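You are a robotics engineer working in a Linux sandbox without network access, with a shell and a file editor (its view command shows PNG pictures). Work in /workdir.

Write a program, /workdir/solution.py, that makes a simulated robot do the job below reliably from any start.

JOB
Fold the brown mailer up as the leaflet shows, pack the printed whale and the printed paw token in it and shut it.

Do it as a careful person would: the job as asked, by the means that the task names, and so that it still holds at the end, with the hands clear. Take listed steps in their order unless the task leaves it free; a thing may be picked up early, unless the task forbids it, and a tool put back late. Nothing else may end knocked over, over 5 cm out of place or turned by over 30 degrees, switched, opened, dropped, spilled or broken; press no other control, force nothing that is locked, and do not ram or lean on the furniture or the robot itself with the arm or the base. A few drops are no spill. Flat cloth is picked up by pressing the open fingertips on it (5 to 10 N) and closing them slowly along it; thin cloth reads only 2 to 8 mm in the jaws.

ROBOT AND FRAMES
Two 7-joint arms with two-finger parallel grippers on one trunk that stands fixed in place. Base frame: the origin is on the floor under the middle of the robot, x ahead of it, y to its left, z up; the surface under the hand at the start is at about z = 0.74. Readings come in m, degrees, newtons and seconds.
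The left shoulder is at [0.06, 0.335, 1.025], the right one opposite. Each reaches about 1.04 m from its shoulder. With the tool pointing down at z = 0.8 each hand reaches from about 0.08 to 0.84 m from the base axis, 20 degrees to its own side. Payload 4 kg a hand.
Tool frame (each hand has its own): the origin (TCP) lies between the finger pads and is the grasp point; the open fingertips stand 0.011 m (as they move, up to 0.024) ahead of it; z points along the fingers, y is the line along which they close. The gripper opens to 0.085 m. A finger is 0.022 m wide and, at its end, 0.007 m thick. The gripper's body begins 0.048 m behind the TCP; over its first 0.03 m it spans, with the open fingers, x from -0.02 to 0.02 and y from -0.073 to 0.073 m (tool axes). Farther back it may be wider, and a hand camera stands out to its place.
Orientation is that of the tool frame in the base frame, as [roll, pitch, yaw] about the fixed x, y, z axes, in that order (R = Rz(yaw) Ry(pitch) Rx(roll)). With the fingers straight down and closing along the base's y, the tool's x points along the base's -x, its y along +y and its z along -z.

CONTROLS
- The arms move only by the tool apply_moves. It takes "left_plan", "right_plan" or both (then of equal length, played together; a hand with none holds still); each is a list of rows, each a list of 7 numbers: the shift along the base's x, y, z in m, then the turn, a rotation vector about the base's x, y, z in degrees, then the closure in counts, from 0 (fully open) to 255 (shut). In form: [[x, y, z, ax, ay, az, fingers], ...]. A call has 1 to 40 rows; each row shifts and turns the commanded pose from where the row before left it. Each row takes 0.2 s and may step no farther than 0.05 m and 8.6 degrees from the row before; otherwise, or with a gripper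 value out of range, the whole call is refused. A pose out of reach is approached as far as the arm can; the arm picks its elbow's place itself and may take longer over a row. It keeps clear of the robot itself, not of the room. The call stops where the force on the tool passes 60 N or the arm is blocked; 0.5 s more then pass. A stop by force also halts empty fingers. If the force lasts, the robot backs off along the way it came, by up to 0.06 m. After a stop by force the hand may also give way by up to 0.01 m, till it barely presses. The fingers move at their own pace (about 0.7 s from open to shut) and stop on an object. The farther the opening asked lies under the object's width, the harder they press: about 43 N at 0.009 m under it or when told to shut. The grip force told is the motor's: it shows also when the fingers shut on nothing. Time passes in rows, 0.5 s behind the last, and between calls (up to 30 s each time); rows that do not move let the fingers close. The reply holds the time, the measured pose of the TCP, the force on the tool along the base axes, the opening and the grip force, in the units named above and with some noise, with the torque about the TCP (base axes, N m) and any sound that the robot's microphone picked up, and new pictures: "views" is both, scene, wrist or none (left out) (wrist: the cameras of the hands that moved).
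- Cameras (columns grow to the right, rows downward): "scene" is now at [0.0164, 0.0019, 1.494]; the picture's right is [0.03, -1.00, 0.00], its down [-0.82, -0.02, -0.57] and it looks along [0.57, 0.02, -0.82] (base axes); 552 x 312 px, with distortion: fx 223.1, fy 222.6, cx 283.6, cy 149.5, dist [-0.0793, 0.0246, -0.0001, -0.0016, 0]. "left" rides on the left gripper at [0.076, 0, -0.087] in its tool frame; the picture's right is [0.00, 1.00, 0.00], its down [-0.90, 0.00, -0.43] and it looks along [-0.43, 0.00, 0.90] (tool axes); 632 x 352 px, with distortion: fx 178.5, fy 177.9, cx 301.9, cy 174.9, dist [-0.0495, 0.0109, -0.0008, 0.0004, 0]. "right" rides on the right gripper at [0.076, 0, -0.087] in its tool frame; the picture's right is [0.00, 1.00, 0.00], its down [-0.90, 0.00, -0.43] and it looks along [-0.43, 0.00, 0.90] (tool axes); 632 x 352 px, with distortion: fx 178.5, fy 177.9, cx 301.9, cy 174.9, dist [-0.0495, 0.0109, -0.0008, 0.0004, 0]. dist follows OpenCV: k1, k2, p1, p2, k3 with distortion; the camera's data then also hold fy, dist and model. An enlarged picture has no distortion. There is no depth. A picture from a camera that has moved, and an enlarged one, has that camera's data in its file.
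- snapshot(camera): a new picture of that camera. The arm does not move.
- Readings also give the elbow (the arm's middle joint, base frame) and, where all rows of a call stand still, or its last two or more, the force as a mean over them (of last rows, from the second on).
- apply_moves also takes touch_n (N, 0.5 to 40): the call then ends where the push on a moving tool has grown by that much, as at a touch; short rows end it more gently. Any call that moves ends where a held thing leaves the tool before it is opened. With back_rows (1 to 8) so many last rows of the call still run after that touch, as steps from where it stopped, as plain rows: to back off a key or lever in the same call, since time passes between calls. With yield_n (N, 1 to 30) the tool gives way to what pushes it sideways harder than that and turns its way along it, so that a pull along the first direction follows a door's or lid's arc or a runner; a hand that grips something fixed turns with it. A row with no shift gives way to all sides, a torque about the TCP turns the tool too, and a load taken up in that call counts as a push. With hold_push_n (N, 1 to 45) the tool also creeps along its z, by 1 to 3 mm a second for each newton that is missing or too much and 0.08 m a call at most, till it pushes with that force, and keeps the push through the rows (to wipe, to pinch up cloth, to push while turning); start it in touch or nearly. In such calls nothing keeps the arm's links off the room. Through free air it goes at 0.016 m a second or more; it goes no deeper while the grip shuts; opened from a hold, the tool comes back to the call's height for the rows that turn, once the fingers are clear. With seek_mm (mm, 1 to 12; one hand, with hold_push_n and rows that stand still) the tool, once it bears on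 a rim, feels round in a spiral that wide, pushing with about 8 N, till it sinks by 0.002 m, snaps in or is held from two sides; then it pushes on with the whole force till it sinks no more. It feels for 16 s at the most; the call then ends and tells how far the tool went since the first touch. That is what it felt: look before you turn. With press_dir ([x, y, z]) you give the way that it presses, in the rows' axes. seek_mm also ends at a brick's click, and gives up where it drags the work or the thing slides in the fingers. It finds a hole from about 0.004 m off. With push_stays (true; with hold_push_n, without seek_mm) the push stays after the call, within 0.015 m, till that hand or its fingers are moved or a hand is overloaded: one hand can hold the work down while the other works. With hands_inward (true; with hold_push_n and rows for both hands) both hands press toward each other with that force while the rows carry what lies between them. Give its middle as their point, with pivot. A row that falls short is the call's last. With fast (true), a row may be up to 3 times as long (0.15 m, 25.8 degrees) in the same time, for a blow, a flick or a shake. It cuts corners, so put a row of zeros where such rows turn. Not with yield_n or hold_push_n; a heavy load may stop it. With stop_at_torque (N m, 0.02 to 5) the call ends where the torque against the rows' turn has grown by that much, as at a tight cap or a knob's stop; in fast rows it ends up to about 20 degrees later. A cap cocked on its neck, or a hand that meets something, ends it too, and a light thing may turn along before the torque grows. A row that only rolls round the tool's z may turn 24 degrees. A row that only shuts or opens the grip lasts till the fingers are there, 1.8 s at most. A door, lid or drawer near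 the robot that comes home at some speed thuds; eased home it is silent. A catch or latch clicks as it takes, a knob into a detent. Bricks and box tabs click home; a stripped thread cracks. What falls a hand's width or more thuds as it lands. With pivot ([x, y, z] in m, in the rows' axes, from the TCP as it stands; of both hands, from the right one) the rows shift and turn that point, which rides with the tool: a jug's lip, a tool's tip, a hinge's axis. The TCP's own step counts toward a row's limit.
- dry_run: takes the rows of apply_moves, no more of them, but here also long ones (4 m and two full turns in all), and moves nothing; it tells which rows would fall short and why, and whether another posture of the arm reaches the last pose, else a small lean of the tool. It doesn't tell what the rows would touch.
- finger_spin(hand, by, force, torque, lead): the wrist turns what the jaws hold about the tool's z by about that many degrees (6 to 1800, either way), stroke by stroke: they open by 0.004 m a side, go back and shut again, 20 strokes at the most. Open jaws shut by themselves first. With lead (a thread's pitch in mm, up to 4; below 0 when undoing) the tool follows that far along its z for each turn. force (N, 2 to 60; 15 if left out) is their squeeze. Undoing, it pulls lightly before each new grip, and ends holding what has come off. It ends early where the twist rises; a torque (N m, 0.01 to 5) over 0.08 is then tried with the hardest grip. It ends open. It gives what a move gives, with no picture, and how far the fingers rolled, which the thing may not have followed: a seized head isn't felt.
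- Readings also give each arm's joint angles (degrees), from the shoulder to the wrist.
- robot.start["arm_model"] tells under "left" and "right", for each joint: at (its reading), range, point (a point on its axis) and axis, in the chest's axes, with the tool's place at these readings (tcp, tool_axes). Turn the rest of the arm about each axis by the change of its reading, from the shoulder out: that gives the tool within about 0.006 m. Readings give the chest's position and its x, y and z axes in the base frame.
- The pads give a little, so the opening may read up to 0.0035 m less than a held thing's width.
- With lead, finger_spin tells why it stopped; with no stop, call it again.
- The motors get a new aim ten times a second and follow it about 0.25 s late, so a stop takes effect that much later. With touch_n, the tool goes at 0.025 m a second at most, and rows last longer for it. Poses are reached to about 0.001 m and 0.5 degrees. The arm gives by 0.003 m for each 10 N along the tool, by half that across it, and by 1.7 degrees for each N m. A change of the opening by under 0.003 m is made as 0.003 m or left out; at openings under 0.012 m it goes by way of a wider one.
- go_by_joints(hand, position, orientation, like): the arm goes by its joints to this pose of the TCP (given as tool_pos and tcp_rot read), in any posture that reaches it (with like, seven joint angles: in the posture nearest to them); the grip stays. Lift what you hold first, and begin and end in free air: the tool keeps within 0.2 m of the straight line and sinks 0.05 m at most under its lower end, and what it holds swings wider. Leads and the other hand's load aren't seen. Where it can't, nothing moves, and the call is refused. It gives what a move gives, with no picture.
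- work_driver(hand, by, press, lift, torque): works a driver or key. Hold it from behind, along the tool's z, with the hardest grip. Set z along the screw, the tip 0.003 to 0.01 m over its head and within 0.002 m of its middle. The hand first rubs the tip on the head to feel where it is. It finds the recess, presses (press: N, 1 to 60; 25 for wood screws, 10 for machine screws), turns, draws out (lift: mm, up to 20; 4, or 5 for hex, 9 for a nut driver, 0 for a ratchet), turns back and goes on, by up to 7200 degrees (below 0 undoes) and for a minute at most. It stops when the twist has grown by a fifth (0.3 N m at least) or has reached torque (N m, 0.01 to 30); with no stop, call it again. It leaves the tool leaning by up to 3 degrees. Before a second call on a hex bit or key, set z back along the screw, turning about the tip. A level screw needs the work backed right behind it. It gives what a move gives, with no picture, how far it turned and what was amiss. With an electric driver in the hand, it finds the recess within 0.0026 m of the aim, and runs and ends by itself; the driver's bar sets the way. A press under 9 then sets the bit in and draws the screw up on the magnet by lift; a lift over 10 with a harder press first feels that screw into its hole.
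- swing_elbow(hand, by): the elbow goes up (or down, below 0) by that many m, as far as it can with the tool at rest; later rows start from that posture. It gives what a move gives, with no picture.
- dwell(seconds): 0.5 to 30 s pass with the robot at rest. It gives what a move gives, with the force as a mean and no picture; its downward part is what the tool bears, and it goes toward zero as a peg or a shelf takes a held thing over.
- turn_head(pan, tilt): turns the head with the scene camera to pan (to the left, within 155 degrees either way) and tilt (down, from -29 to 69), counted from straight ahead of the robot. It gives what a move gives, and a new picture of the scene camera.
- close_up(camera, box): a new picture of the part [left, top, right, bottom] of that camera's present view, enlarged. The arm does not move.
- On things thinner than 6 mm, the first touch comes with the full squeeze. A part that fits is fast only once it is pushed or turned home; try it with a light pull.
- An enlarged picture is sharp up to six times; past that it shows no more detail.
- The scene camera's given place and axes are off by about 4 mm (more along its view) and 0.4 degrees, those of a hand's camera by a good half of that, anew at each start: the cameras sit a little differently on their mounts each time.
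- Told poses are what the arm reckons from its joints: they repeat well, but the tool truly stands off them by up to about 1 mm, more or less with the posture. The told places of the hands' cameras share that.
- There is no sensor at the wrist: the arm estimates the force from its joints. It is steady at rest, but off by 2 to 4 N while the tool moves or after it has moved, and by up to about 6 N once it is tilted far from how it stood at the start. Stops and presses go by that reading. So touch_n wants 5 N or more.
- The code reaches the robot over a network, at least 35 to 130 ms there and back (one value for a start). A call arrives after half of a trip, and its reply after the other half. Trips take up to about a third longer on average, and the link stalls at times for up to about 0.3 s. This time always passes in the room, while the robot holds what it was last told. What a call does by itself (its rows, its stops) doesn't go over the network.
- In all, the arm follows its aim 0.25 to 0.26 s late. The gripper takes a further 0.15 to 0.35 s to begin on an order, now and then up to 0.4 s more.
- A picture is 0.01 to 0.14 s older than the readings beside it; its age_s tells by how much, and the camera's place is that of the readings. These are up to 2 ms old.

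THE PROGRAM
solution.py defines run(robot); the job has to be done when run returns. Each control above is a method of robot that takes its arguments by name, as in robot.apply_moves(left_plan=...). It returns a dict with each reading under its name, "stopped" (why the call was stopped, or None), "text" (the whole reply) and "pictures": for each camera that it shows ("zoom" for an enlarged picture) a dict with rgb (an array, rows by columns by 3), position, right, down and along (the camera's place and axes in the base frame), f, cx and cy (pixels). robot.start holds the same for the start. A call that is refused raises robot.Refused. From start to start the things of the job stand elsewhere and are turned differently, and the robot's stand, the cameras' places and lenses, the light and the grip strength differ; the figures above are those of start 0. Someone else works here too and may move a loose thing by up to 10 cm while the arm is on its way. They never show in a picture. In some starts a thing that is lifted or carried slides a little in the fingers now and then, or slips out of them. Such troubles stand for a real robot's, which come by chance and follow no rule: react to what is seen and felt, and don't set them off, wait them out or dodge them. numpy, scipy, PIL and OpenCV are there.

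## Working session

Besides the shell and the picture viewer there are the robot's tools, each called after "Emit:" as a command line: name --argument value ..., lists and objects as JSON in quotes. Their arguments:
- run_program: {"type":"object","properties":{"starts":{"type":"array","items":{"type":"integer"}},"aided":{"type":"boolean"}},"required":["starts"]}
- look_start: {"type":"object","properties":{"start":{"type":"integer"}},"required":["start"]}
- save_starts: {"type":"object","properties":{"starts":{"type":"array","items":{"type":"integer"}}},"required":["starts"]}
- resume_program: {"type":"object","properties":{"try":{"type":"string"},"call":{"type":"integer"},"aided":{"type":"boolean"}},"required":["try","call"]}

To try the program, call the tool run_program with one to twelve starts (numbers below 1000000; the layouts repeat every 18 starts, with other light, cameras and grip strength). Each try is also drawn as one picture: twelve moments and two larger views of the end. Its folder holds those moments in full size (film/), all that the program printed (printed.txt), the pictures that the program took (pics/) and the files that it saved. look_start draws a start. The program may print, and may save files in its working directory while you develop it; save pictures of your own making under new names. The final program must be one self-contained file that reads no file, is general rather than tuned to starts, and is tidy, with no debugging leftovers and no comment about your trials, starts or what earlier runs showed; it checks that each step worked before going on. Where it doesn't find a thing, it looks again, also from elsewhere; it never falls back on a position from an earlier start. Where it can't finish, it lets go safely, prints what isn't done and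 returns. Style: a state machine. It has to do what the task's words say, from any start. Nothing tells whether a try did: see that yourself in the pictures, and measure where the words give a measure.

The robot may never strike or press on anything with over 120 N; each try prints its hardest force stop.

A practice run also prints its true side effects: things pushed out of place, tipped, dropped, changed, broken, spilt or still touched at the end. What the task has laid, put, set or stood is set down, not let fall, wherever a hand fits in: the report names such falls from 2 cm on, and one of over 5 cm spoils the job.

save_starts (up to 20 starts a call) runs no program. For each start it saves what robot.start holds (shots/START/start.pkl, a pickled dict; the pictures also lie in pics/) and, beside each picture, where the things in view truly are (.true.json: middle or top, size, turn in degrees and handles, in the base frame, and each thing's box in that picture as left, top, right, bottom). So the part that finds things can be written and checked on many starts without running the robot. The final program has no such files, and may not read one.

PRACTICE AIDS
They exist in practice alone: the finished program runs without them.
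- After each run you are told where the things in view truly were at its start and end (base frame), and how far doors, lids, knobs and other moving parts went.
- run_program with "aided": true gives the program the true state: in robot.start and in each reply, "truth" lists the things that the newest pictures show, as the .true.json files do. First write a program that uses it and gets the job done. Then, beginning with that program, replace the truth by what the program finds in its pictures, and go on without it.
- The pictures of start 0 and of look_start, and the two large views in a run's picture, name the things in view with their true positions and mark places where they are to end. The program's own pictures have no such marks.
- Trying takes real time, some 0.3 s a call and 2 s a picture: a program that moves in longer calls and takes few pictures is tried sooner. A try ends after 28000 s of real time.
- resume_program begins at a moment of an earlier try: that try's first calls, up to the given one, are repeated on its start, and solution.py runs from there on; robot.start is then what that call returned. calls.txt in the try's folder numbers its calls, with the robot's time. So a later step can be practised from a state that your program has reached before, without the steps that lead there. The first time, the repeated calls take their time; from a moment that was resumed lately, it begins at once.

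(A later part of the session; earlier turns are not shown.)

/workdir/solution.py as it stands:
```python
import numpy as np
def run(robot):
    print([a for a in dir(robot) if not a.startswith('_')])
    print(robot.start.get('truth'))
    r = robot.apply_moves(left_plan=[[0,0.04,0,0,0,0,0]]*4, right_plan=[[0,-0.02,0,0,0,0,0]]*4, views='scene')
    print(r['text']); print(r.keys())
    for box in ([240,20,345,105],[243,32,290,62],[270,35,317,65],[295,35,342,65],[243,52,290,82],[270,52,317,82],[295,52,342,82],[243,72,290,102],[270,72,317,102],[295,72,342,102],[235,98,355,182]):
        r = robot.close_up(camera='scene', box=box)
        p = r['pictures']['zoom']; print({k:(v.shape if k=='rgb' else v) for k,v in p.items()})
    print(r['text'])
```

```bash
cd /workdir; ls runs/002_start0 runs/002_start0/*/; head -c 5000 runs/002_start0/printed.txt | cut -c1-700; cat runs/002_start0/calls.txt
```

```text
runs/002_start0:
calls.txt
film
film.png
pics
printed.txt
solution.py

runs/002_start0/film/:
00_0s.png
01_0s.png
02_0s.png
03_1s.png
04_1s.png
05_1s.png
06_1s.png
07_1s.png
08_1s.png
09_2s.png
10_2s.png
11_2s.png

runs/002_start0/pics/:
000_left.json
000_left.png
000_right.json
000_right.png
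000_scene.json
000_scene.png
001_scene.json
001_scene.png
002_zoom.json
002_zoom.png
003_zoom.json
003_zoom.png
004_zoom.json
004_zoom.png
005_zoom.json
005_zoom.png
006_zoom.json
006_zoom.png
007_zoom.json
007_zoom.png
008_zoom.json
008_zoom.png
009_zoom.json
009_zoom.png
010_zoom.json
010_zoom.png
011_zoom.json
011_zoom.png
012_zoom.json
012_zoom.png
['Refused', 'start']
[{'name': 'brown mailer', 'centre': [0.54, -0.032, 0.741], 'size': [0.166, 0.098, 0.003], 'yaw': -79.0, 'tilt': 0, 'foot_top_z': [0.74, 0.743]}, {'name': 'printed whale', 'centre': [0.546, 0.302, 0.748], 'size': [0.078, 0.035, 0.016], 'yaw': 154.0, 'tilt': 0, 'foot_top_z': [0.74, 0.756]}, {'name': 'brown mailer inside', 'top': [0.544, -0.031, 0.743], 'size': [0.122, 0.071], 'yaw': -79.0}, {'name': 'printed paw token', 'centre': [0.565, -0.351, 0.748], 'size': [0.046, 0.046, 0.016], 'yaw': -108.0, 'tilt': 0, 'foot_top_z': [0.74, 0.756]}, {'name': 'brown mailer left inner wall', 'centre': [0.506, 0.142, 0.741], 'handles': [[0.502, 0.163, 0.741]], 'moves': 'turns', 'axis': [0.98, 0.19, 0.0], 'p
t: 1.4
left_tool_pos: [0.4356, 0.3068, 1.0702]
left_tcp_rot: [-179.8, 0.1, 180.0]
left_force: [-0.8, 1.6, 3.7]
left_moment: [-0.29, -0.18, -0.14]
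left_grip_width: 0.0853
left_grip_force: 0.0
left_joint angles: [-21.3, 11.3, -30.1, 91.1, 5.6, 79.0, 170.6]
left_elbow: [0.1321, 0.3651, 1.438]
right_tool_pos: [0.4917, -0.3123, 1.0655]
right_tcp_rot: [179.9, 0.0, -180.0]
right_force: [1.4, 0.2, 1.6]
right_moment: [-0.07, 0.2, 0.25]
right_grip_width: 0.0853
right_grip_force: 0.0
right_joint angles: [-39.1, 31.4, -70.0, 81.3, 29.3, 87.1, 150.7]
right_elbow: [0.2199, -0.472, 1.387]
left joints allow a turn about the tool's z of: [60.0, -350.0]
right joints allow a turn about the tool's z of: [360.0, -50.0]
chest position: [0.0001, 0.0, 1.0248]
chest axes: [[1.0, 0.0, 0.0], [0.0, 1.0, 0.0], [0.0, 0.0, 1.0]]
head pan, tilt: [1.6, 55.3]
dict_keys(['stopped', 'text', 't', 'left_tool_pos', 'left_tcp_rot', 'left_force', 'left_moment', 'left_grip_width', 'left_grip_force', 'left_joint angles', 'left_elbow', 'right_tool_pos', 'right_tcp_rot', 'right_force', 'right_moment', 'right_grip_width', 'right_grip_force', 'right_joint angles', 'right_elbow', "left joints allow a turn about the tool's z of", "right joints allow a turn about the tool's z of", 'chest position', 'chest axes', 'head pan, tilt', 'truth', 'pictures'])
{'position': array([0.0164, 0.0019, 1.494 ]), 'right': array([ 0.0272, -0.9996,  0.    ]), 'down': array([-0.822 , -0.0223, -0.569 ]), 'along': array([ 0.5688,  0.0155, -0.8223]), 'f': 786.4, 'cx': 242.7, 'cy': 472.2, 'age_s': 0.023, 'rgb': (315, 552, 3)}
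{'position': array([0.0164, 0.002 , 1.494 ]), 'right': array([ 0.0271, -0.9996,  0.    ]), 'down': array([-0.822 , -0.0223, -0.569 ]), 'along': array([ 0.5688,  0.0154, -0.8223]), 'f': 2216.7, 'cx': 448.7, 'cy': 1196.5, 'age_s': 0.023, 'rgb': (315, 552, 3)}
{'position': array([0.0164, 0.0019, 1.494 ]), 'right': array([ 0.0271, -0.9996,  0.    ]), 'down': array([-0.822 , -0.0223, -0.569 ]
1 1.4 s apply_moves
2 1.5 s close_up
3 1.6 s close_up
4 1.6 s close_up
5 1.8 s close_up
6 1.8 s close_up
7 1.9 s close_up
8 2.0 s close_up
9 2.1 s close_up
10 2.2 s close_up
11 2.3 s close_up
12 2.4 s close_up
```

```bash
cd /workdir; python3 -c "
import cv2, numpy as np
ims=[cv2.imread(f'runs/002_start0/pics/{i:03d}_zoom.png') for i in range(3,12)]
g=np.vstack([np.hstack(ims[r*3:r*3+3]) for r in range(3)])
cv2.imwrite('tmp/leaf.png',g)
"
```

```text
(no output)
```

View /workdir/tmp/leaf.png

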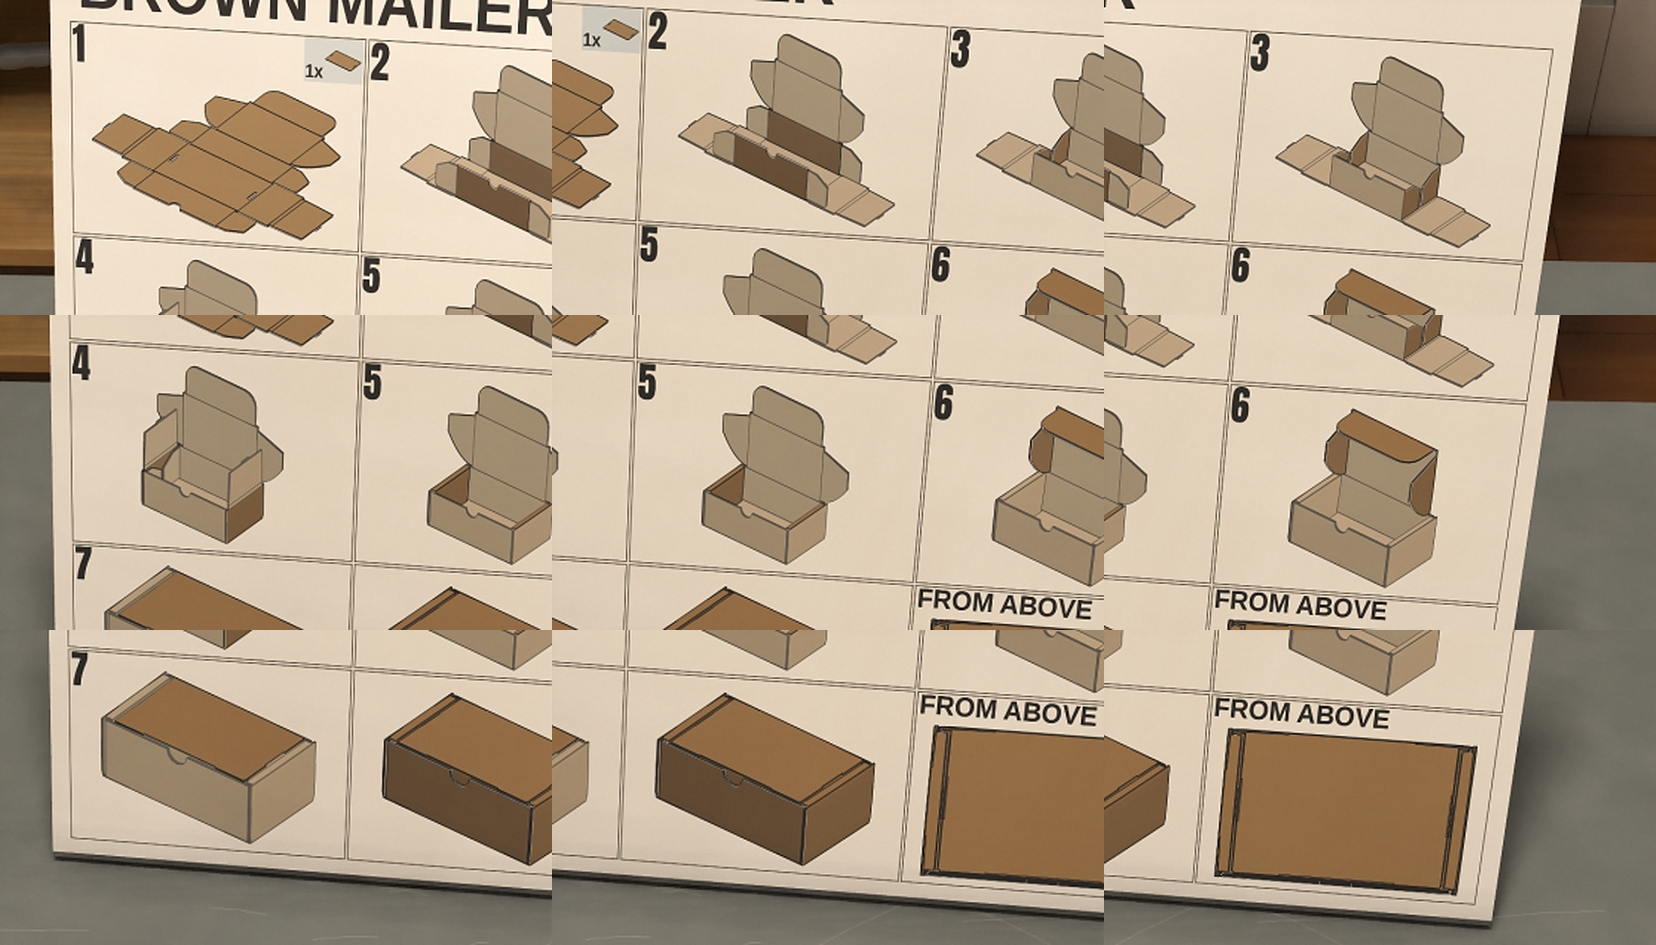

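View /workdir/runs/002_start0/pics/012_zoom.png

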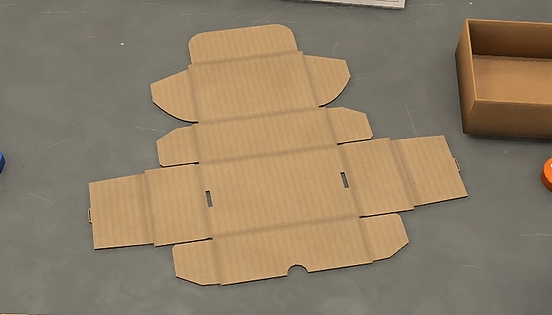

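View /workdir/runs/002_start0/film.png

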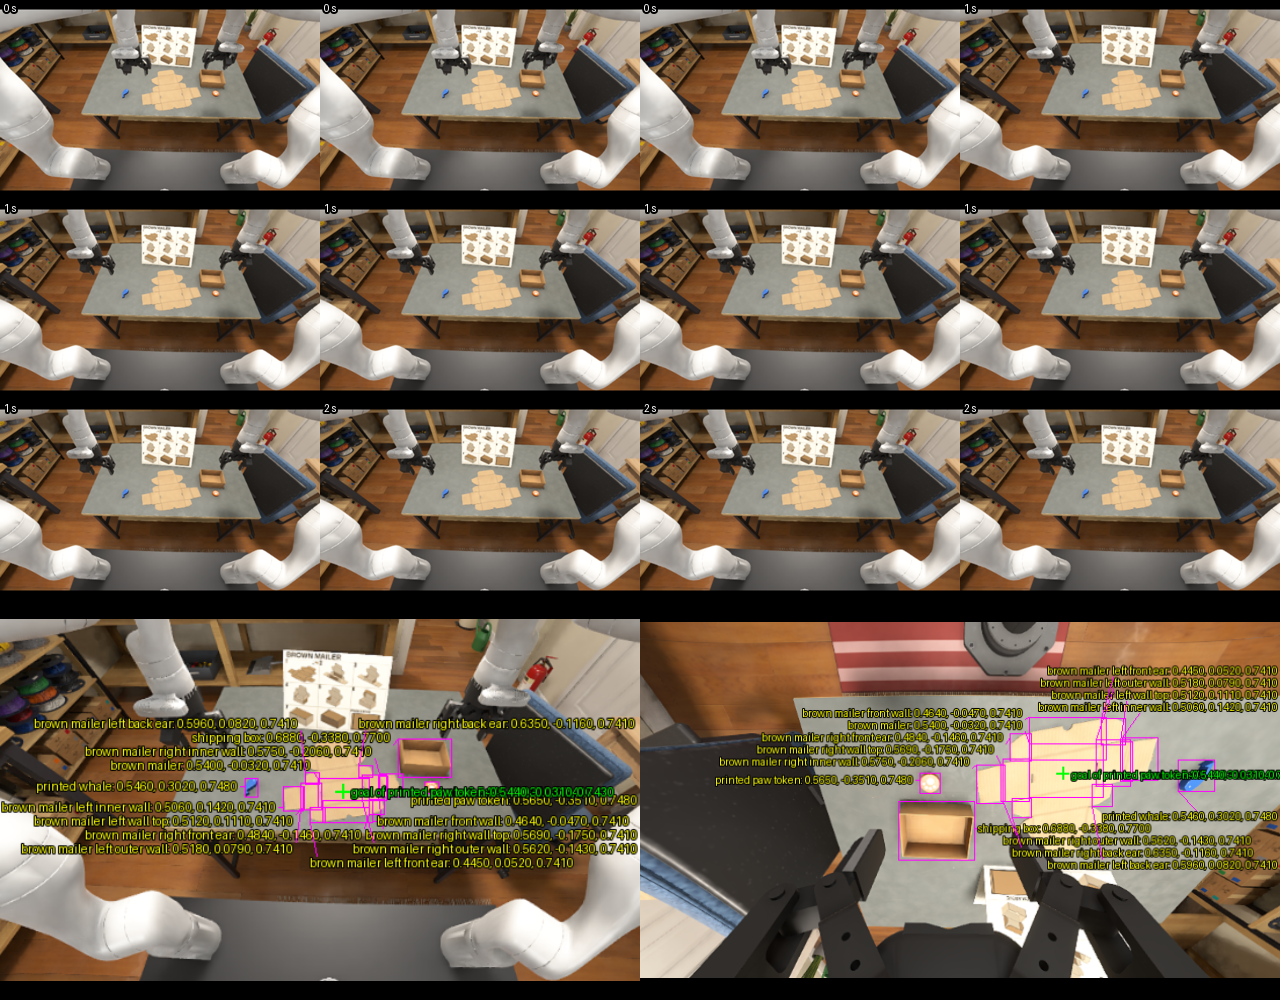

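```bash
cd /workdir; python3 -c "
import json,pickle,numpy as np, collections
A=collections.defaultdict(list)
for i in range(18):
    T={}
    for c in ['scene','left','right']:
        for t in json.load(open(f'shots/{i}/pics/000_{c}.true.json'))['things']: T[t['name']]=t
    m=T['brown mailer']
    # yaw from pivots
    a=np.radians(m['yaw']+90)
    if 'brown mailer left inner wall' in T and 'brown mailer right inner wall' in T:
        d=np.array(T['brown mailer left inner wall']['handles'][0])-T['brown mailer right inner wall']['handles'][0]
        a=np.arctan2(-d[0],d[1])
    R=np.array([[np.cos(a),np.sin(a),0],[-np.sin(a),np.cos(a),0],[0,0,1]])
    c=np.array(m['centre'])
    for n,t in T.items():
        if 'moves' in t:
            A[n].append(np.r_[R@(t['centre']-c),R@(t['pivot']-c),R@(t['handles'][0]-c) if 'handles' in t else [0,0,0]])
np.set_printoptions(precision=1,suppress=True,linewidth=200)
for n,v in sorted(A.items()): print(n.ljust(35),len(v),np.mean(v,0)*1000)
"
```

```text
brown mailer back wall              13 [78.5  0.1  0.  48.8 -0.   0.   0.   0.   0. ]
brown mailer front wall             14 [-78.2  -0.1   0.  -49.   -0.    0.    0.    0.    0. ]
brown mailer left back ear          16 [ 76.8 101.2   0.   79.1  80.    0.   73.2 116.9   0. ]
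brown mailer left front ear         17 [-77.1 101.2   0.  -79.4  79.8   0.  -73.4 116.9   0. ]
brown mailer left inner wall        18 [ -0.1 177.9   0.   -0.1 149.    0.   -0.1 199.1   0. ]
brown mailer left lid wing          11 [155.2  93.5   0.  153.8  72.    0.  164.7 114.    0. ]
brown mailer left outer wall        18 [ -0.2 112.9   0.   -0.2  83.2   0.    0.    0.    0. ]
brown mailer left wall top          18 [  0.  145.9   0.   -0.1 142.3   0.    0.    0.    0. ]
brown mailer lid                    5 [155.2  -0.2   0.  108.    0.1   0.    0.    0.    0. ]
brown mailer right back ear         10 [  76.9 -101.3    0.    79.2  -79.7    0.    73.1 -116.8    0. ]
brown mailer right front ear        14 [ -77.1 -101.2    0.   -79.4  -79.8    0.   -73.4 -116.9    0. ]
brown mailer right inner wall       16 [   0.  -177.8    0.    -0.  -149.1    0.    -0.1 -199.2    0. ]
brown mailer right lid wing         6 [ 155.   -93.3    0.   153.4  -72.1    0.   164.6 -113.8    0. ]
brown mailer right outer wall       15 [  -0.1 -112.9    0.    -0.1  -83.2    0.     0.     0.     0. ]
brown mailer right wall top         16 [   0.  -145.9    0.    -0.1 -142.4    0.     0.     0.     0. ]
brown mailer tuck flap              3 [228.2  -0.4   0.  202.5   0.1   0.  246.7  -0.2   0. ]
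```

```bash
cd /workdir; mkdir -p dev; cat > dev/lib.py <<'EOF'
import numpy as np, cv2, time
from scipy.spatial.transform import Rotation as Rot
np.set_printoptions(precision=1, suppress=True, linewidth=200)
HANDS = ('left', 'right')
def unit(v):
    v = np.asarray(v, float); return v / np.linalg.norm(v)
def rz(d): return Rot.from_euler('z', d, degrees=True).as_matrix()
def rot(axis, d): return Rot.from_rotvec(unit(axis) * d, degrees=True).as_matrix()
def tool(z, x):
    z = unit(z); x = np.asarray(x, float); x = unit(x - z * (x @ z))
    return np.column_stack([x, np.cross(z, x), z])
def counts(w_mm):
    return float(np.clip(255 * (1 - w_mm / 85.3), 0, 255))
class Dev:
    """poses in the mailer frame, mm; z = 0 on the table"""
    def __init__(s, robot, grip=None):
        s.robot = robot; s.r = robot.start; s.T = {}
        s.cmd = {}; s.grip = {}
        for h in HANDS:
            s.sync(h); s.grip[h] = 255 if s.r[h + '_grip_width'] < 0.005 else counts(s.r[h + '_grip_width'] * 1000)
            if s.r[h + '_grip_width'] > 0.084: s.grip[h] = 0
        if grip: s.grip.update(grip)
        s.O = np.array([500., 0, 740]); s.A = np.eye(3); s.n = 0; s.shots = []
        s.note(s.r)
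    def note(s, r):
        s.r = r
        for t in r.get('truth') or []:
            s.T[t['name'].replace('brown mailer ', '')] = dict(t, t=r.get('t'))
        return r
    def frame(s, x, y, yaw):
        s.O = np.array([x, y, 740.]); s.A = rz(yaw)
    def frame_truth(s):
        m = s.T['brown mailer']; s.frame(m['centre'][0] * 1000, m['centre'][1] * 1000, m['yaw'] + 90)
    def meas_w(s, h):
        return np.array(s.r[h + '_tool_pos']) * 1000, Rot.from_euler('xyz', s.r[h + '_tcp_rot'], degrees=True).as_matrix()
    def sync(s, h): s.cmd[h] = s.meas_w(h)
    def loc(s, pose): return s.A.T @ (pose[0] - s.O), s.A.T @ pose[1]
    def wor(s, pose): return s.O + s.A @ np.asarray(pose[0], float), s.A @ pose[1]
    def at(s, h): return s.loc(s.cmd[h])
    def meas(s, h): return s.loc(s.meas_w(h))
    def force(s, h): return s.A.T @ np.array(s.r[h + '_force'])
    def go(s, left=None, right=None, step=40, turn=8, tag='', hold=0, **kw):
        """each hand: list of (p, R[, grip]) or None entries, played together"""
        W = {h: w for h, w in zip(HANDS, (left, right)) if w is not None}
        W = {h: [w] if isinstance(w, tuple) else list(w) for h, w in W.items()}
        n = max(len(w) for w in W.values())
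        rows = {h: [] for h in W}; cur = {h: s.cmd[h] for h in W}; track = {h: [] for h in W}
        for i in range(n):
            seg = {}; k = 1
            for h, w in W.items():
                e = w[i] if i < len(w) else None
                if e is None: tgt = cur[h]
                else:
                    c = s.loc(cur[h])
                    tgt = s.wor((c[0] if e[0] is None else e[0], c[1] if e[1] is None else e[1]))
                    if len(e) > 2: s.grip[h] = e[2]
                d = tgt[0] - cur[h][0]; rv = Rot.from_matrix(tgt[1] @ cur[h][1].T).as_rotvec(degrees=True)
                k = max(k, int(np.ceil(np.linalg.norm(d) / step - 1e-6)), int(np.ceil(np.linalg.norm(rv) / turn - 1e-6)))
                seg[h] = d, rv; cur[h] = tgt
            for h in W:
                rows[h] += [[*map(float, seg[h][0] / k / 1000), *map(float, seg[h][1] / k), s.grip[h]]] * k
        for h in W: rows[h] += [[0, 0, 0, 0, 0, 0, s.grip[h]]] * hold
        N = len(next(iter(rows.values()))); views = kw.pop('views', None)
        for a in range(0, N, 40):
            k2 = dict(kw)
            if views and a + 40 >= N: k2['views'] = views
            r = s.note(s.robot.apply_moves(**{h + '_plan': rows[h][a:a + 40] for h in W}, **k2)); s.n += 1
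            if r['stopped']: break
        for h in W:
            if r['stopped'] or 'hold_push_n' in kw or 'yield_n' in kw: s.sync(h)
            else: s.cmd[h] = cur[h]
        s.log(tag, list(W))
        return r
    def log(s, tag, hs=HANDS):
        r = s.r; out = f"#{s.n} t{r['t']:.0f} {tag}"
        for h in hs:
            m = s.meas(h); c = s.at(h)
            ang = np.linalg.norm(Rot.from_matrix(m[1] @ c[1].T).as_rotvec(degrees=True))
            out += f" | {h[0].upper()} {m[0]} e{m[0]-c[0]} {ang:.1f}d F{s.force(h)} w{r[h+'_grip_width']*1000:.1f}"
        if r['stopped']: out += ' STOP ' + str(r['stopped'])
        known = ('t:', 'left_', 'right_', 'chest', 'head', 'left joints', 'right joints', 'truth')
        extra = [l for l in r['text'].split('\n') if l and not l.startswith(known)]
        if extra: out += ' || ' + ' / '.join(extra)[:400]
        print(out)
    def angles(s, fresh=True):
        ab = lambda n: ''.join(w[0] for w in n.split()).upper() if n != 'lid' else 'LID'
        o = ' '.join(f"{ab(n)}={t['now']:.0f}" for n, t in sorted(s.T.items()) if 'now' in t and (t['t'] == s.r.get('t') or not fresh))
        m = s.T.get('brown mailer')
        if m: o += f" | M {s.A.T @ (np.array(m['centre'])*1000 - s.O)} yaw {m['yaw']+90} tilt {m['tilt']}" + ('' if m['t'] == s.r.get('t') else ' (old)')
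        print('    ', o)
    def project(s, pic, P):
        d = np.atleast_2d(P) / 1000 - pic['position']
        z = d @ pic['along']; x = d @ pic['right'] / z; y = d @ pic['down'] / z
        if pic.get('dist') is not None:
            k1, k2, p1, p2, k3 = pic['dist']; q = x * x + y * y; g = 1 + k1 * q + k2 * q * q + k3 * q ** 3
            x, y = x * g + 2 * p1 * x * y + p2 * (q + 2 * x * x), y * g + p1 * (q + 2 * y * y) + 2 * p2 * x * y
        return np.column_stack([pic['cx'] + pic['f'] * x, pic['cy'] + pic.get('fy', pic['f']) * y])
    def cam(s, c):
        if c == 'scene': return s.scene if hasattr(s, 'scene') else s.robot.start['pictures']['scene']
        p, R = s.meas_w(c)
        return dict(position=(p + R @ [76, 0, -87]) / 1000, right=R @ [0, 1, 0], down=R @ [-.903, 0, -.43], along=R @ [-.43, 0, .903], f=178.5, cx=301.9, cy=174.9, dist=[-0.0495, 0.0109, -0.0008, 0.0004, 0])
    def zoom(s, c='scene', p=(0, 0, 30), half=150, tag=''):
        if c == 'scene' and not hasattr(s, 'scene'):
            s.scene = (s.robot.start.get('pictures') or {}).get('scene')
            if s.scene is None: s.scene = s.note(s.robot.snapshot(camera='scene'))['pictures']['scene']; s.n += 1
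        pic = s.cam(c); P = s.O + s.A @ np.array(p, float)
        u, v = s.project(pic, P)[0]; w = half / 1000 * pic['f'] / ((P / 1000 - pic['position']) @ pic['along'])
        Wd, Hd = (552, 312) if c == 'scene' else (632, 352)
        w = min(w, Wd / 2 - 1); hh = w * Hd / Wd
        u = np.clip(u, w, Wd - w); v = np.clip(v, hh, Hd - hh)
        r = s.note(s.robot.close_up(camera=c, box=[int(u - w), int(v - hh), int(u + w), int(v + hh)])); s.n += 1
        print(f'#{s.n} zoom {c} {tag}'); s.angles()
        return r['pictures']['zoom']
    def snap(s, c, tag=''):
        r = s.note(s.robot.snapshot(camera=c)); s.n += 1
        print(f'#{s.n} snap {c} {tag}'); s.angles()
        return r['pictures'][c]
    def joints(s, h, pose, **kw):
        p, R = s.wor(pose)
        s.note(s.robot.go_by_joints(hand=h, position=list(map(float, p / 1000)), orientation=list(map(float, Rot.from_matrix(R).as_euler('xyz', degrees=True))), **kw)); s.n += 1
        s.sync(h); s.log('joints', [h]); print('    ', s.r[h + '_joint angles'])
DOWN = (0, 0, -1)
EOF
cat > dev/mk.sh <<'EOF'
#!/bin/bash
cat /workdir/dev/lib.py "$@" > /workdir/solution.py
EOF
chmod +x dev/mk.sh
cat > dev/sheet.py <<'EOF'
#!/usr/bin/env python3
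"""sheet.py RUN [cols] [scale] [first] [last]: contact sheet of the run's pictures -> tmp/sheet.png"""
import sys, glob, os, cv2, numpy as np
a = sys.argv[1:]
run = a[0] if a else 'last'
runs = sorted(glob.glob('/workdir/runs/*'))
d = runs[-1] if run == 'last' else [r for r in runs if os.path.basename(r).startswith(run)][-1]
cols = int(a[1]) if len(a) > 1 else 3; sc = float(a[2]) if len(a) > 2 else 1
fs = [f for f in sorted(glob.glob(d + '/pics/*.png')) if not os.path.basename(f).startswith('000')]
if len(a) > 3:
    if ',' in a[3]: sel = set(map(int, filter(None, a[3].split(',')))); fs = [f for f in fs if int(os.path.basename(f).split('_')[0]) in sel]
    else:
        lo = int(a[3]); hi = int(a[4]) if len(a) > 4 else 10**9
        fs = fs[lo:] if lo < 0 else [f for f in fs if lo <= int(os.path.basename(f).split('_')[0]) <= hi]
W, H = int(552 * sc), int(312 * sc); ims = []
for f in fs:
    im = cv2.resize(cv2.imread(f), (W, H), interpolation=cv2.INTER_AREA if sc <= 1 else cv2.INTER_CUBIC)
    cv2.putText(im, os.path.basename(f)[:-4], (3, 14), 0, 0.45, (0, 255, 255), 1, cv2.LINE_AA); ims.append(im)
while len(ims) % cols: ims.append(np.zeros_like(ims[0]))
cv2.imwrite('/workdir/tmp/sheet.png', np.vstack([np.hstack(ims[i:i + cols]) for i in range(0, len(ims), cols)]))
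print(d, len(fs))
EOF
chmod +x dev/sheet.py
cat > dev/e1.py <<'EOF'
def run(robot):
    d = Dev(robot); d.frame_truth()
    L = tool(DOWN, (-1,0,0))
    d.go(left=((0,330,300), L), right=((20,0,170), rot((0,1,0),25.5) @ L), tag='over')
    d.zoom('right', (-20,0,0), 240)
    d.zoom('right', (-20,120,0), 130)
    d.zoom('right', (-20,-120,0), 130)
    d.go(right=((170,0,170), None), tag='over')
    d.zoom('right', (170,0,0), 170)
    d.frame(500,0,0)
    # look at the grippers
    d.go(left=((0,150,250), L, 255), right=((0,-150,200), rot((1,0,0),60) @ L, 0), tag='look')
    d.go(left=((0,100,250), L, 255), right=((0,-150,270), tool((0,1,0),(-1,0,0)), 0), tag='look')
    d.zoom('right', (0,100,330), 250)
    d.zoom('scene', (0,100,330), 220)
    d.zoom('scene', (0,-220,270), 200)
    d.go(left=((0,100,250), rz(90) @ L, 255), tag='look')
    d.zoom('right', (0,100,330), 250)
    d.go(left=((0,100,250), rz(180) @ rz(-90)@ rz(90) @ L, 255), tag='look')
    d.go(left=((0,100,250), rz(270) @ L, 255), right=(None,None,255), tag='look')
    d.zoom('right', (0,100,300), 130)
    d.zoom('scene', (0,-200,270), 120)
EOF
dev/mk.sh dev/e1.py
```

```text
(no output)
```

Emit:
run_program --starts '[0]' --aided true

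```text
start 0: the program crashed; ended at 5 s after 2 calls; force stops 0; side effects: none; picture: runs/003_start0/film.png
truly, at the start (base frame, m): brown mailer middle [0.54, -0.032, 0.741], turned -79.0 degrees; printed whale middle [0.546, 0.302, 0.748], turned 154.0 degrees; brown mailer inside top [0.544, -0.031, 0.743], turned -79.0 degrees; printed paw token middle [0.565, -0.351, 0.748], turned -108.0 degrees; brown mailer left inner wall middle [0.506, 0.142, 0.741], turned to -0.0 degrees (shut 90.0, open 0.0); brown mailer right front ear middle [0.484, -0.146, 0.741], turned to -0.0 degrees (shut 90.0, open 0.0); brown mailer right inner wall middle [0.575, -0.206, 0.741], turned to -0.0 degrees (shut 90.0, open 0.0); brown mailer right wall top middle [0.569, -0.175, 0.741], turned to -0.0 degrees (shut 90.0, open 0.0); brown mailer left wall top middle [0.512, 0.111, 0.741], turned to -0.0 degrees (shut 90.0, open 0.0); brown mailer left front ear middle [0.445, 0.052, 0.741], turned to -0.0 degrees (shut 90.0, open 0.0); brown mailer right outer wall middle [0.562, -0.143, 0.741], turned to -0.0 degrees (shut 90.0, open 0.0); brown mailer left outer wall middle [0.518, 0.079, 0.741], turned to -0.0 degrees (shut 90.0, open 0.0); brown mailer left back ear middle [0.596, 0.082, 0.741], turned to 0.0 degrees (shut 90.0, open 0.0); brown mailer right back ear middle [0.635, -0.116, 0.741], turned to 0.0 degrees (shut 90.0, open 0.0); brown mailer front wall middle [0.464, -0.047, 0.741], turned to 0.0 degrees (shut 90.0, open 0.0); shipping box middle [0.688, -0.338, 0.77], turned 87.0 degrees
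truly, at the end (base frame, m): brown mailer middle [0.54, -0.032, 0.741], turned -79.0 degrees; printed whale middle [0.546, 0.302, 0.748], turned 154.0 degrees; brown mailer inside top [0.544, -0.031, 0.743], turned -79.0 degrees; printed paw token middle [0.565, -0.351, 0.748], turned -108.0 degrees; brown mailer back wall middle [0.618, -0.017, 0.741], turned to -0.0 degrees (shut 90.0, open 0.0); brown mailer front wall middle [0.464, -0.047, 0.741], turned to 0.0 degrees (shut 90.0, open 0.0); brown mailer right outer wall middle [0.562, -0.143, 0.741], turned to -0.0 degrees (shut 90.0, open 0.0); brown mailer right back ear middle [0.635, -0.116, 0.741], turned to 0.0 degrees (shut 90.0, open 0.0); brown mailer left outer wall middle [0.518, 0.079, 0.741], turned to -0.0 degrees (shut 90.0, open 0.0); brown mailer left back ear middle [0.596, 0.082, 0.741], turned to 0.0 degrees (shut 90.0, open 0.0); brown mailer lid middle [0.693, -0.002, 0.741], turned to -0.0 degrees (shut 90.0, open 0.0); brown mailer right front ear middle [0.484, -0.146, 0.741], turned to -0.0 degrees (shut 90.0, open 0.0); brown mailer left front ear middle [0.445, 0.052, 0.741], turned to -0.0 degrees (shut 90.0, open 0.0); brown mailer right wall top middle [0.569, -0.175, 0.741], turned to -0.0 degrees (shut 90.0, open 0.0); brown mailer left wall top middle [0.512, 0.111, 0.741], turned to -0.0 degrees (shut 90.0, open 0.0); brown mailer right lid wing middle [0.711, -0.094, 0.741], turned to 0.0 degrees (shut 90.0, open 0.0)
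truly, parts that move: brown mailer left inner wall turns from 90 (shut) to 0 (open) degrees: -0 at the start, -0 to -0 on the way, -0 at the end; brown mailer right front ear turns from 90 (shut) to 0 (open) degrees: -0 at the start, -0 to -0 on the way, -0 at the end; brown mailer right inner wall turns from 90 (shut) to 0 (open) degrees: -0 at the start, -0 to -0 on the way, -0 at the end; brown mailer right wall top turns from 90 (shut) to 0 (open) degrees: -0 at the start, -0 to -0 on the way, -0 at the end; brown mailer left wall top turns from 90 (shut) to 0 (open) degrees: -0 at the start, -0 to -0 on the way, -0 at the end; brown mailer left front ear turns from 90 (shut) to 0 (open) degrees: -0 at the start, -0 to -0 on the way, -0 at the end; brown mailer right outer wall turns from 90 (shut) to 0 (open) degrees: -0 at the start, -0 to -0 on the way, -0 at the end; brown mailer left outer wall turns from 90 (shut) to 0 (open) degrees: -0 at the start, -0 to -0 on the way, -0 at the end
#1 t5 over | L [ -0.3 330.2 300.6] e[-0.3  0.2  0.6] 0.2d F[ 0.   2.7 -0.1] w85.3 | R [ 20.4  -0.5 170.6] e[ 0.4 -0.5  0.6] 0.5d F[ 0.3 -0.9  1.6] w85.3
#2 zoom right 
     BW=-0 FW=0 LBE=0 LFE=-0 LOW=-0 LWT=-0 LID=-0 RBE=0 RFE=-0 RLW=0 ROW=-0 RWT=-0 | M [0. 0. 1.] yaw 11.0 tilt 0
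Traceback (most recent call last):
  File "solution.py", line 128, in run
    d.zoom('right', (-20,120,0), 130)
    ~~~~~~^^^^^^^^^^^^^^^^^^^^^^^^^^^
  File "solution.py", line 106, in zoom
    pic = s.cam(c); P = s.O + s.A @ np.array(p, float)
  File "solution.py", line 100, in cam
    p, R = s.meas_w(c)
           ~~~~~~~~^^^
  File "solution.py", line 35, in meas_w
    return np.array(s.r[h + '_tool_pos']) * 1000, Rot.from_euler('xyz', s.r[h + '_tcp_rot'], degrees=True).as_matrix()
                    ~~~^^^^^^^^^^^^^^^^^
KeyError: 'right_tool_pos'
```

```bash
cd /workdir; python3 - <<'EOF'
s=open('dev/lib.py').read()
s=s.replace("""        s.r = r
        for t in r.get('truth') or []:
            s.T[t['name'].replace('brown mailer ', '')] = dict(t, t=r.get('t'))""","""        s.r = {**s.r, **r}; s.k = getattr(s, 'k', 0) + 1
        for t in r.get('truth') or []:
            s.T[t['name'].replace('brown mailer ', '')] = dict(t, t=s.k)""")
s=s.replace("t['t'] == s.r.get('t')","t['t'] == s.k").replace("m['t'] == s.r.get('t')","m['t'] == s.k")
open('dev/lib.py','w').write(s)
EOF
dev/mk.sh dev/e1.py
```

```text
(no output)
```

Emit:
run_program --starts '[0]' --aided true

```text
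start 0: the program ran to its end; ended at 21 s after 17 calls; force stops 0; side effects: none; picture: runs/004_start0/film.png
truly, at the start (base frame, m): brown mailer middle [0.54, -0.032, 0.741], turned -79.0 degrees; printed whale middle [0.546, 0.302, 0.748], turned 154.0 degrees; brown mailer inside top [0.544, -0.031, 0.743], turned -79.0 degrees; printed paw token middle [0.565, -0.351, 0.748], turned -108.0 degrees; brown mailer left inner wall middle [0.506, 0.142, 0.741], turned to -0.0 degrees (shut 90.0, open 0.0); brown mailer right front ear middle [0.484, -0.146, 0.741], turned to -0.0 degrees (shut 90.0, open 0.0); brown mailer right inner wall middle [0.575, -0.206, 0.741], turned to -0.0 degrees (shut 90.0, open 0.0); brown mailer right wall top middle [0.569, -0.175, 0.741], turned to -0.0 degrees (shut 90.0, open 0.0); brown mailer left wall top middle [0.512, 0.111, 0.741], turned to -0.0 degrees (shut 90.0, open 0.0); brown mailer left front ear middle [0.445, 0.052, 0.741], turned to -0.0 degrees (shut 90.0, open 0.0); brown mailer right outer wall middle [0.562, -0.143, 0.741], turned to -0.0 degrees (shut 90.0, open 0.0); brown mailer left outer wall middle [0.518, 0.079, 0.741], turned to -0.0 degrees (shut 90.0, open 0.0); brown mailer left back ear middle [0.596, 0.082, 0.741], turned to 0.0 degrees (shut 90.0, open 0.0); brown mailer right back ear middle [0.635, -0.116, 0.741], turned to 0.0 degrees (shut 90.0, open 0.0); brown mailer front wall middle [0.464, -0.047, 0.741], turned to 0.0 degrees (shut 90.0, open 0.0); shipping box middle [0.688, -0.338, 0.77], turned 87.0 degrees
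truly, at the end (base frame, m): brown mailer middle [0.54, -0.032, 0.741], turned -79.0 degrees; printed whale middle [0.546, 0.302, 0.748], turned 154.0 degrees; brown mailer inside top [0.544, -0.031, 0.743], turned -79.0 degrees; printed paw token middle [0.565, -0.351, 0.748], turned -108.0 degrees; brown mailer left wall top middle [0.512, 0.111, 0.741], turned to -0.0 degrees (shut 90.0, open 0.0); brown mailer left outer wall middle [0.518, 0.079, 0.741], turned to -0.0 degrees (shut 90.0, open 0.0); brown mailer left inner wall middle [0.506, 0.142, 0.741], turned to -0.0 degrees (shut 90.0, open 0.0); brown mailer left front ear middle [0.445, 0.052, 0.741], turned to -0.0 degrees (shut 90.0, open 0.0); brown mailer left back ear middle [0.596, 0.082, 0.741], turned to 0.0 degrees (shut 90.0, open 0.0); brown mailer front wall middle [0.464, -0.047, 0.741], turned to 0.0 degrees (shut 90.0, open 0.0); brown mailer back wall middle [0.618, -0.017, 0.741], turned to -0.0 degrees (shut 90.0, open 0.0); brown mailer right front ear middle [0.484, -0.146, 0.741], turned to -0.0 degrees (shut 90.0, open 0.0); brown mailer left lid wing middle [0.675, 0.09, 0.741], turned to 0.0 degrees (shut 90.0, open 0.0); brown mailer lid middle [0.693, -0.002, 0.741], turned to -0.0 degrees (shut 90.0, open 0.0); brown mailer right outer wall middle [0.562, -0.143, 0.741], turned to -0.0 degrees (shut 90.0, open 0.0); brown mailer right wall top middle [0.569, -0.175, 0.741], turned to -0.0 degrees (shut 90.0, open 0.0)
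truly, parts that move: brown mailer left inner wall turns from 90 (shut) to 0 (open) degrees: -0 at the start, -0 to -0 on the way, -0 at the end; brown mailer right front ear turns from 90 (shut) to 0 (open) degrees: -0 at the start, -0 to -0 on the way, -0 at the end; brown mailer right inner wall turns from 90 (shut) to 0 (open) degrees: -0 at the start, -0 to -0 on the way, -0 at the end; brown mailer right wall top turns from 90 (shut) to 0 (open) degrees: -0 at the start, -0 to -0 on the way, -0 at the end; brown mailer left wall top turns from 90 (shut) to 0 (open) degrees: -0 at the start, -0 to -0 on the way, -0 at the end; brown mailer left front ear turns from 90 (shut) to 0 (open) degrees: -0 at the start, -0 to -0 on the way, -0 at the end; brown mailer right outer wall turns from 90 (shut) to 0 (open) degrees: -0 at the start, -0 to -0 on the way, -0 at the end; brown mailer left outer wall turns from 90 (shut) to 0 (open) degrees: -0 at the start, -0 to -0 on the way, -0 at the end
#1 t5 over | L [ -0.4 330.1 300.9] e[-0.4  0.1  0.9] 0.3d F[0.4 3.1 0. ] w85.3 | R [ 20.5  -0.6 170.4] e[ 0.5 -0.6  0.4] 0.3d F[ 0.4 -1.   2.1] w85.3
#2 zoom right 
     BW=-0 FW=0 LBE=0 LFE=-0 LOW=-0 LWT=-0 LID=-0 RBE=0 RFE=-0 RLW=0 ROW=-0 RWT=-0 | M [0. 0. 1.] yaw 11.0 tilt 0
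#3 zoom right 
     BW=-0 FW=0 LBE=0 LFE=-0 LOW=-0 LWT=-0 LID=-0 RBE=0 RFE=-0 RLW=0 ROW=-0 RWT=-0 | M [0. 0. 1.] yaw 11.0 tilt 0
#4 zoom right 
     BW=-0 FW=0 LBE=0 LFE=-0 LOW=-0 LWT=-0 LID=-0 RBE=0 RFE=-0 RLW=0 ROW=-0 RWT=-0 | M [0. 0. 1.] yaw 11.0 tilt 0
#5 t7 over | R [ 19.3  -0.6 169.4] e[-150.7   -0.6   -0.6] 0.3d F[ 0.8 -1.4  2.2] w85.3 || right hand out of reach, approached as far as the arm can: row 1 (row 1: joint 6 at its end (1 is at the shoulder); short by 0.039 m and 0.0 degrees)
#6 zoom right 
     BW=-0 FW=0 LBE=0 LFE=-0 LOW=-0 LWT=-0 LID=-0 RBE=0 RFE=-0 RLW=0 ROW=-0 RWT=-0 | M [0. 0. 1.] yaw 11.0 tilt 0
#7 t10 look | L [ -0.1 149.6 249.7] e[-0.1 -0.4 -0.3] 0.2d F[-0.8  1.5  0.5] w0.0 | R [-148.8 -179.3  199.5] e[-148.8  -29.3   -0.5] 0.5d F[2.3 3.  1.2] w85.3
#8 t11 look | L [  0.5 100.  249.5] e[ 0.5  0.  -0.5] 0.3d F[-0.5  3.1  2.7] w0.0 | R [-148.4 -179.8  269.9] e[-148.4  -29.8   -0.1] 0.6d F[ 0.  -1.8 -2.2] w85.3
#9 zoom right 
     BW=-0 FW=0 LBE=0 LFE=-0 LIW=-0 LLW=0 LOW=-0 LWT=-0 LID=-0 RFE=-0 ROW=-0 RWT=-0 | M [ 40. -32.   1.] yaw 11.0 tilt 0
#10 zoom scene 
     BW=-0 FW=0 LBE=0 LFE=-0 LIW=-0 LLW=0 LOW=-0 LWT=-0 LID=-0 RFE=-0 ROW=-0 RWT=-0 | M [ 40. -32.   1.] yaw 11.0 tilt 0
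#11 zoom scene 
     BW=-0 FW=0 LBE=0 LFE=-0 LIW=-0 LLW=0 LOW=-0 LWT=-0 LID=-0 RFE=-0 ROW=-0 RWT=-0 | M [ 40. -32.   1.] yaw 11.0 tilt 0
#12 t14 look | L [ -0.2  99.2 249.8] e[-0.2 -0.8 -0.2] 0.4d F[0.5 1.6 0.2] w0.0
#13 zoom right 
     BW=-0 FW=0 LBE=0 LFE=-0 LIW=-0 LLW=0 LOW=-0 LWT=-0 LID=-0 RFE=-0 ROW=-0 RWT=-0 | M [ 40. -32.   1.] yaw 11.0 tilt 0
#14 t18 look | L [  0.3  99.6 250.3] e[ 0.3 -0.4  0.3] 0.3d F[0.5 2.5 2.2] w0.0
#15 t21 look | L [  0.1 100.  250. ] e[0.1 0.  0. ] 0.4d F[-1.4  1.3  1.3] w0.0 | R [-148.2 -179.3  268.7] e[-148.2  -29.3   -1.3] 0.5d F[ 0.2 -1.4 -1.5] w0.0
#16 zoom right 
     BW=-0 FW=0 LBE=0 LFE=-0 LIW=-0 LLW=0 LOW=-0 LWT=-0 LID=-0 RFE=-0 ROW=-0 RWT=-0 | M [ 40. -32.   1.] yaw 11.0 tilt 0
#17 zoom scene 
     BW=-0 FW=0 LBE=0 LFE=-0 LIW=-0 LLW=0 LOW=-0 LWT=-0 LID=-0 RFE=-0 ROW=-0 RWT=-0 | M [ 40. -32.   1.] yaw 11.0 tilt 0
```

```bash
cd /workdir; dev/sheet.py last 3 1
```

```text
/workdir/runs/004_start0 10
```

View /workdir/tmp/sheet.png

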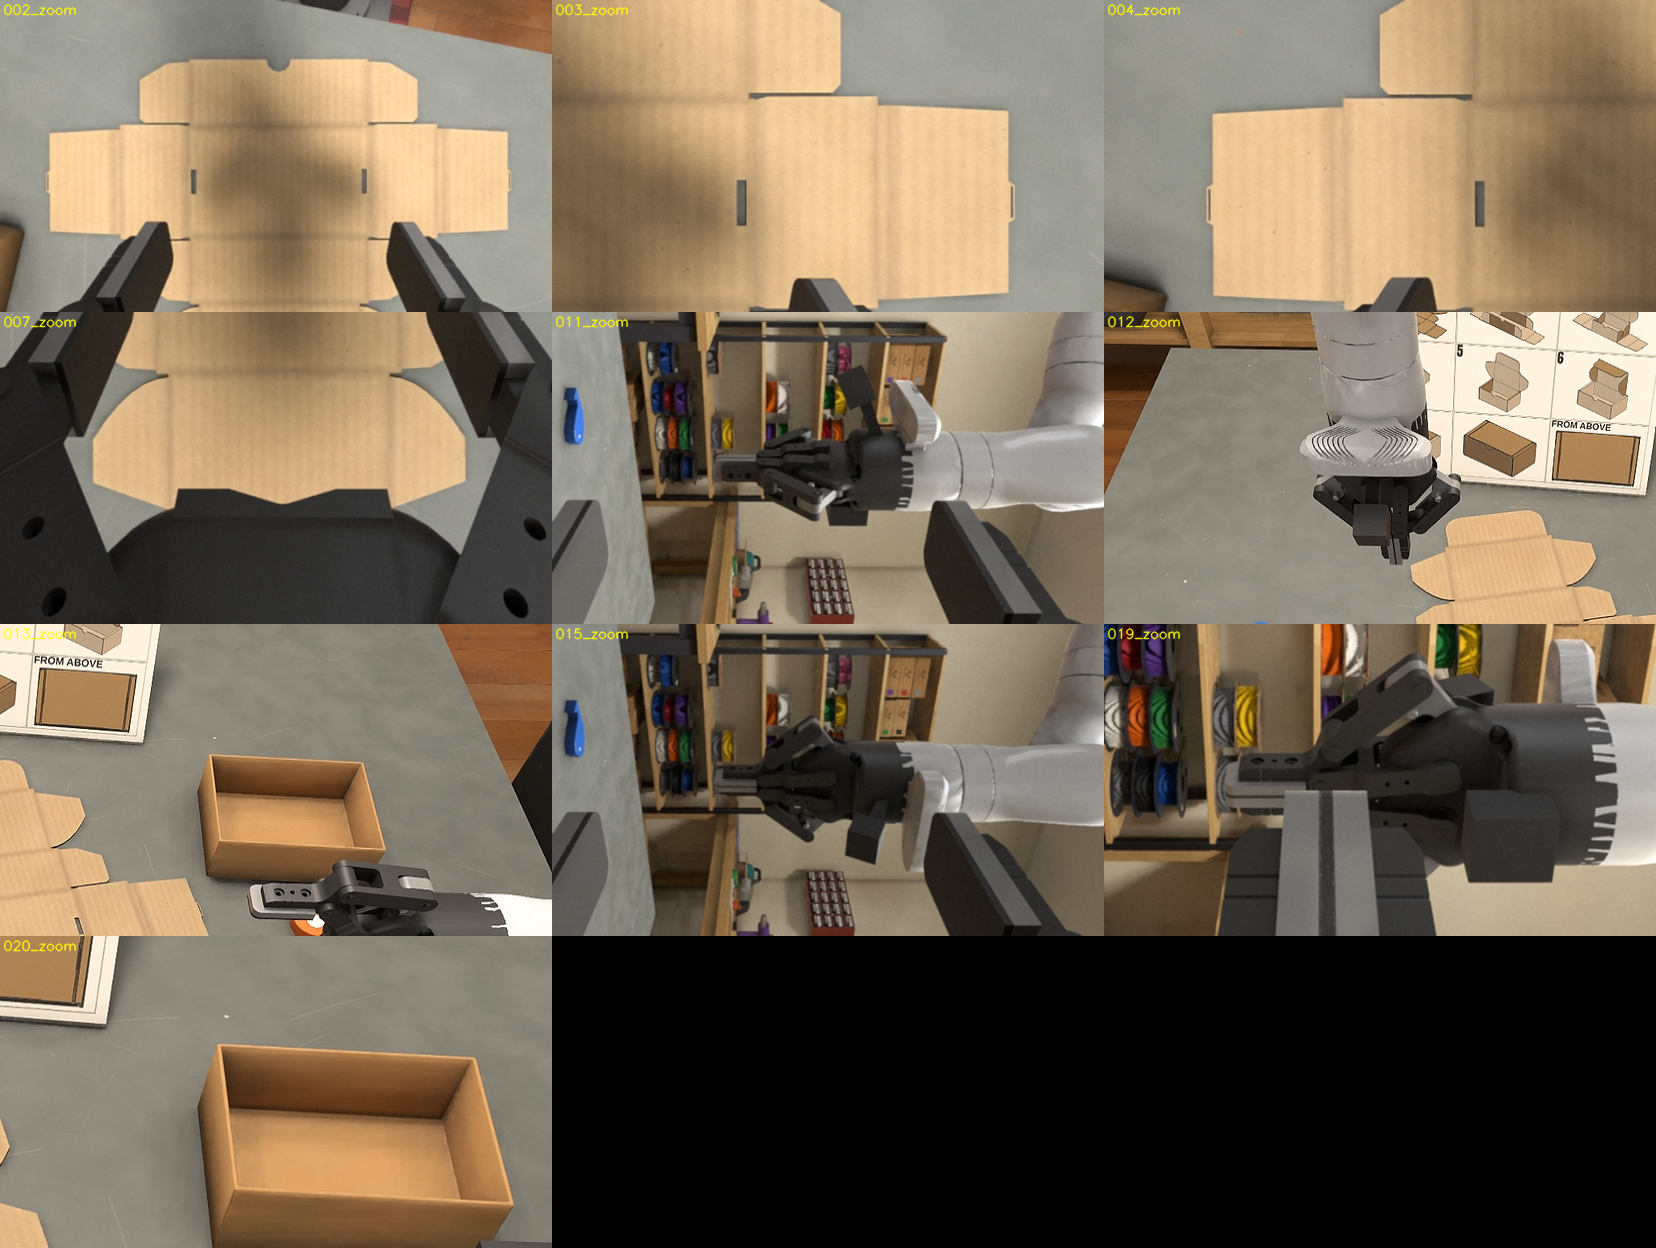

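```bash
cd /workdir; cat > dev/util.py <<'EOF'
import json, cv2, numpy as np, glob, os
def loadpic(path):
    p = json.load(open(path[:-4] + '.json'))
    for k in ('position', 'right', 'down', 'along'): p[k] = np.array(p[k])
    p['rgb'] = cv2.imread(path)[:, :, ::-1].copy(); return p
def project(pic, P):
    d = np.atleast_2d(P) / 1000 - pic['position']
    z = d @ pic['along']; x = d @ pic['right'] / z; y = d @ pic['down'] / z
    if pic.get('dist') is not None:
        k1, k2, p1, p2, k3 = pic['dist']; q = x * x + y * y; g = 1 + k1 * q + k2 * q * q + k3 * q ** 3
        x, y = x * g + 2 * p1 * x * y + p2 * (q + 2 * x * x), y * g + p1 * (q + 2 * y * y) + 2 * p2 * x * y
    return np.column_stack([pic['cx'] + pic['f'] * x, pic['cy'] + pic.get('fy', pic['f']) * y])
def rect(pic, O, yaw, u0, u1, v0, v1, s, z=3):
    U, V = np.meshgrid(np.arange(u1, u0, -1 / s), np.arange(v1, v0, -1 / s), indexing='ij')
    c, n = np.cos(np.radians(yaw)), np.sin(np.radians(yaw))
    P = np.stack([O[0] + c * U - n * V, O[1] + n * U + c * V, 740 + z + 0 * U], -1).reshape(-1, 3)
    q = project(pic, P).astype(np.float32).reshape(*U.shape, 2)
    return cv2.remap(pic['rgb'], q[..., 0], q[..., 1], cv2.INTER_CUBIC)
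EOF
python3 - <<'EOF'
import sys; sys.path.insert(0,'dev')
from util import *
s=4
a=rect(loadpic('runs/002_start0/pics/012_zoom.png'),(540,-32),11,-120,270,-20,230,3)
b=rect(loadpic('runs/004_start0/pics/002_zoom.png'),(540,-32),11,-120,270,-20,230,3)
out=[]
for im in (a,b):
    im=im[:,:,::-1].copy()
    for u in range(-120,271,20):
        y=(270-u)*3; im[min(y,len(im)-1),::4]=(255,0,0); cv2.putText(im,str(u),(0,y),0,.4,(0,255,255))
    for v in range(-20,231,20):
        x=(230-v)*3; im[::4,min(x,im.shape[1]-1)]=(255,0,0); cv2.putText(im,str(v),(x,10),0,.4,(0,255,255))
    out.append(im)
cv2.imwrite('tmp/a.png',np.hstack(out))
EOF
```

```text
(no output)
```

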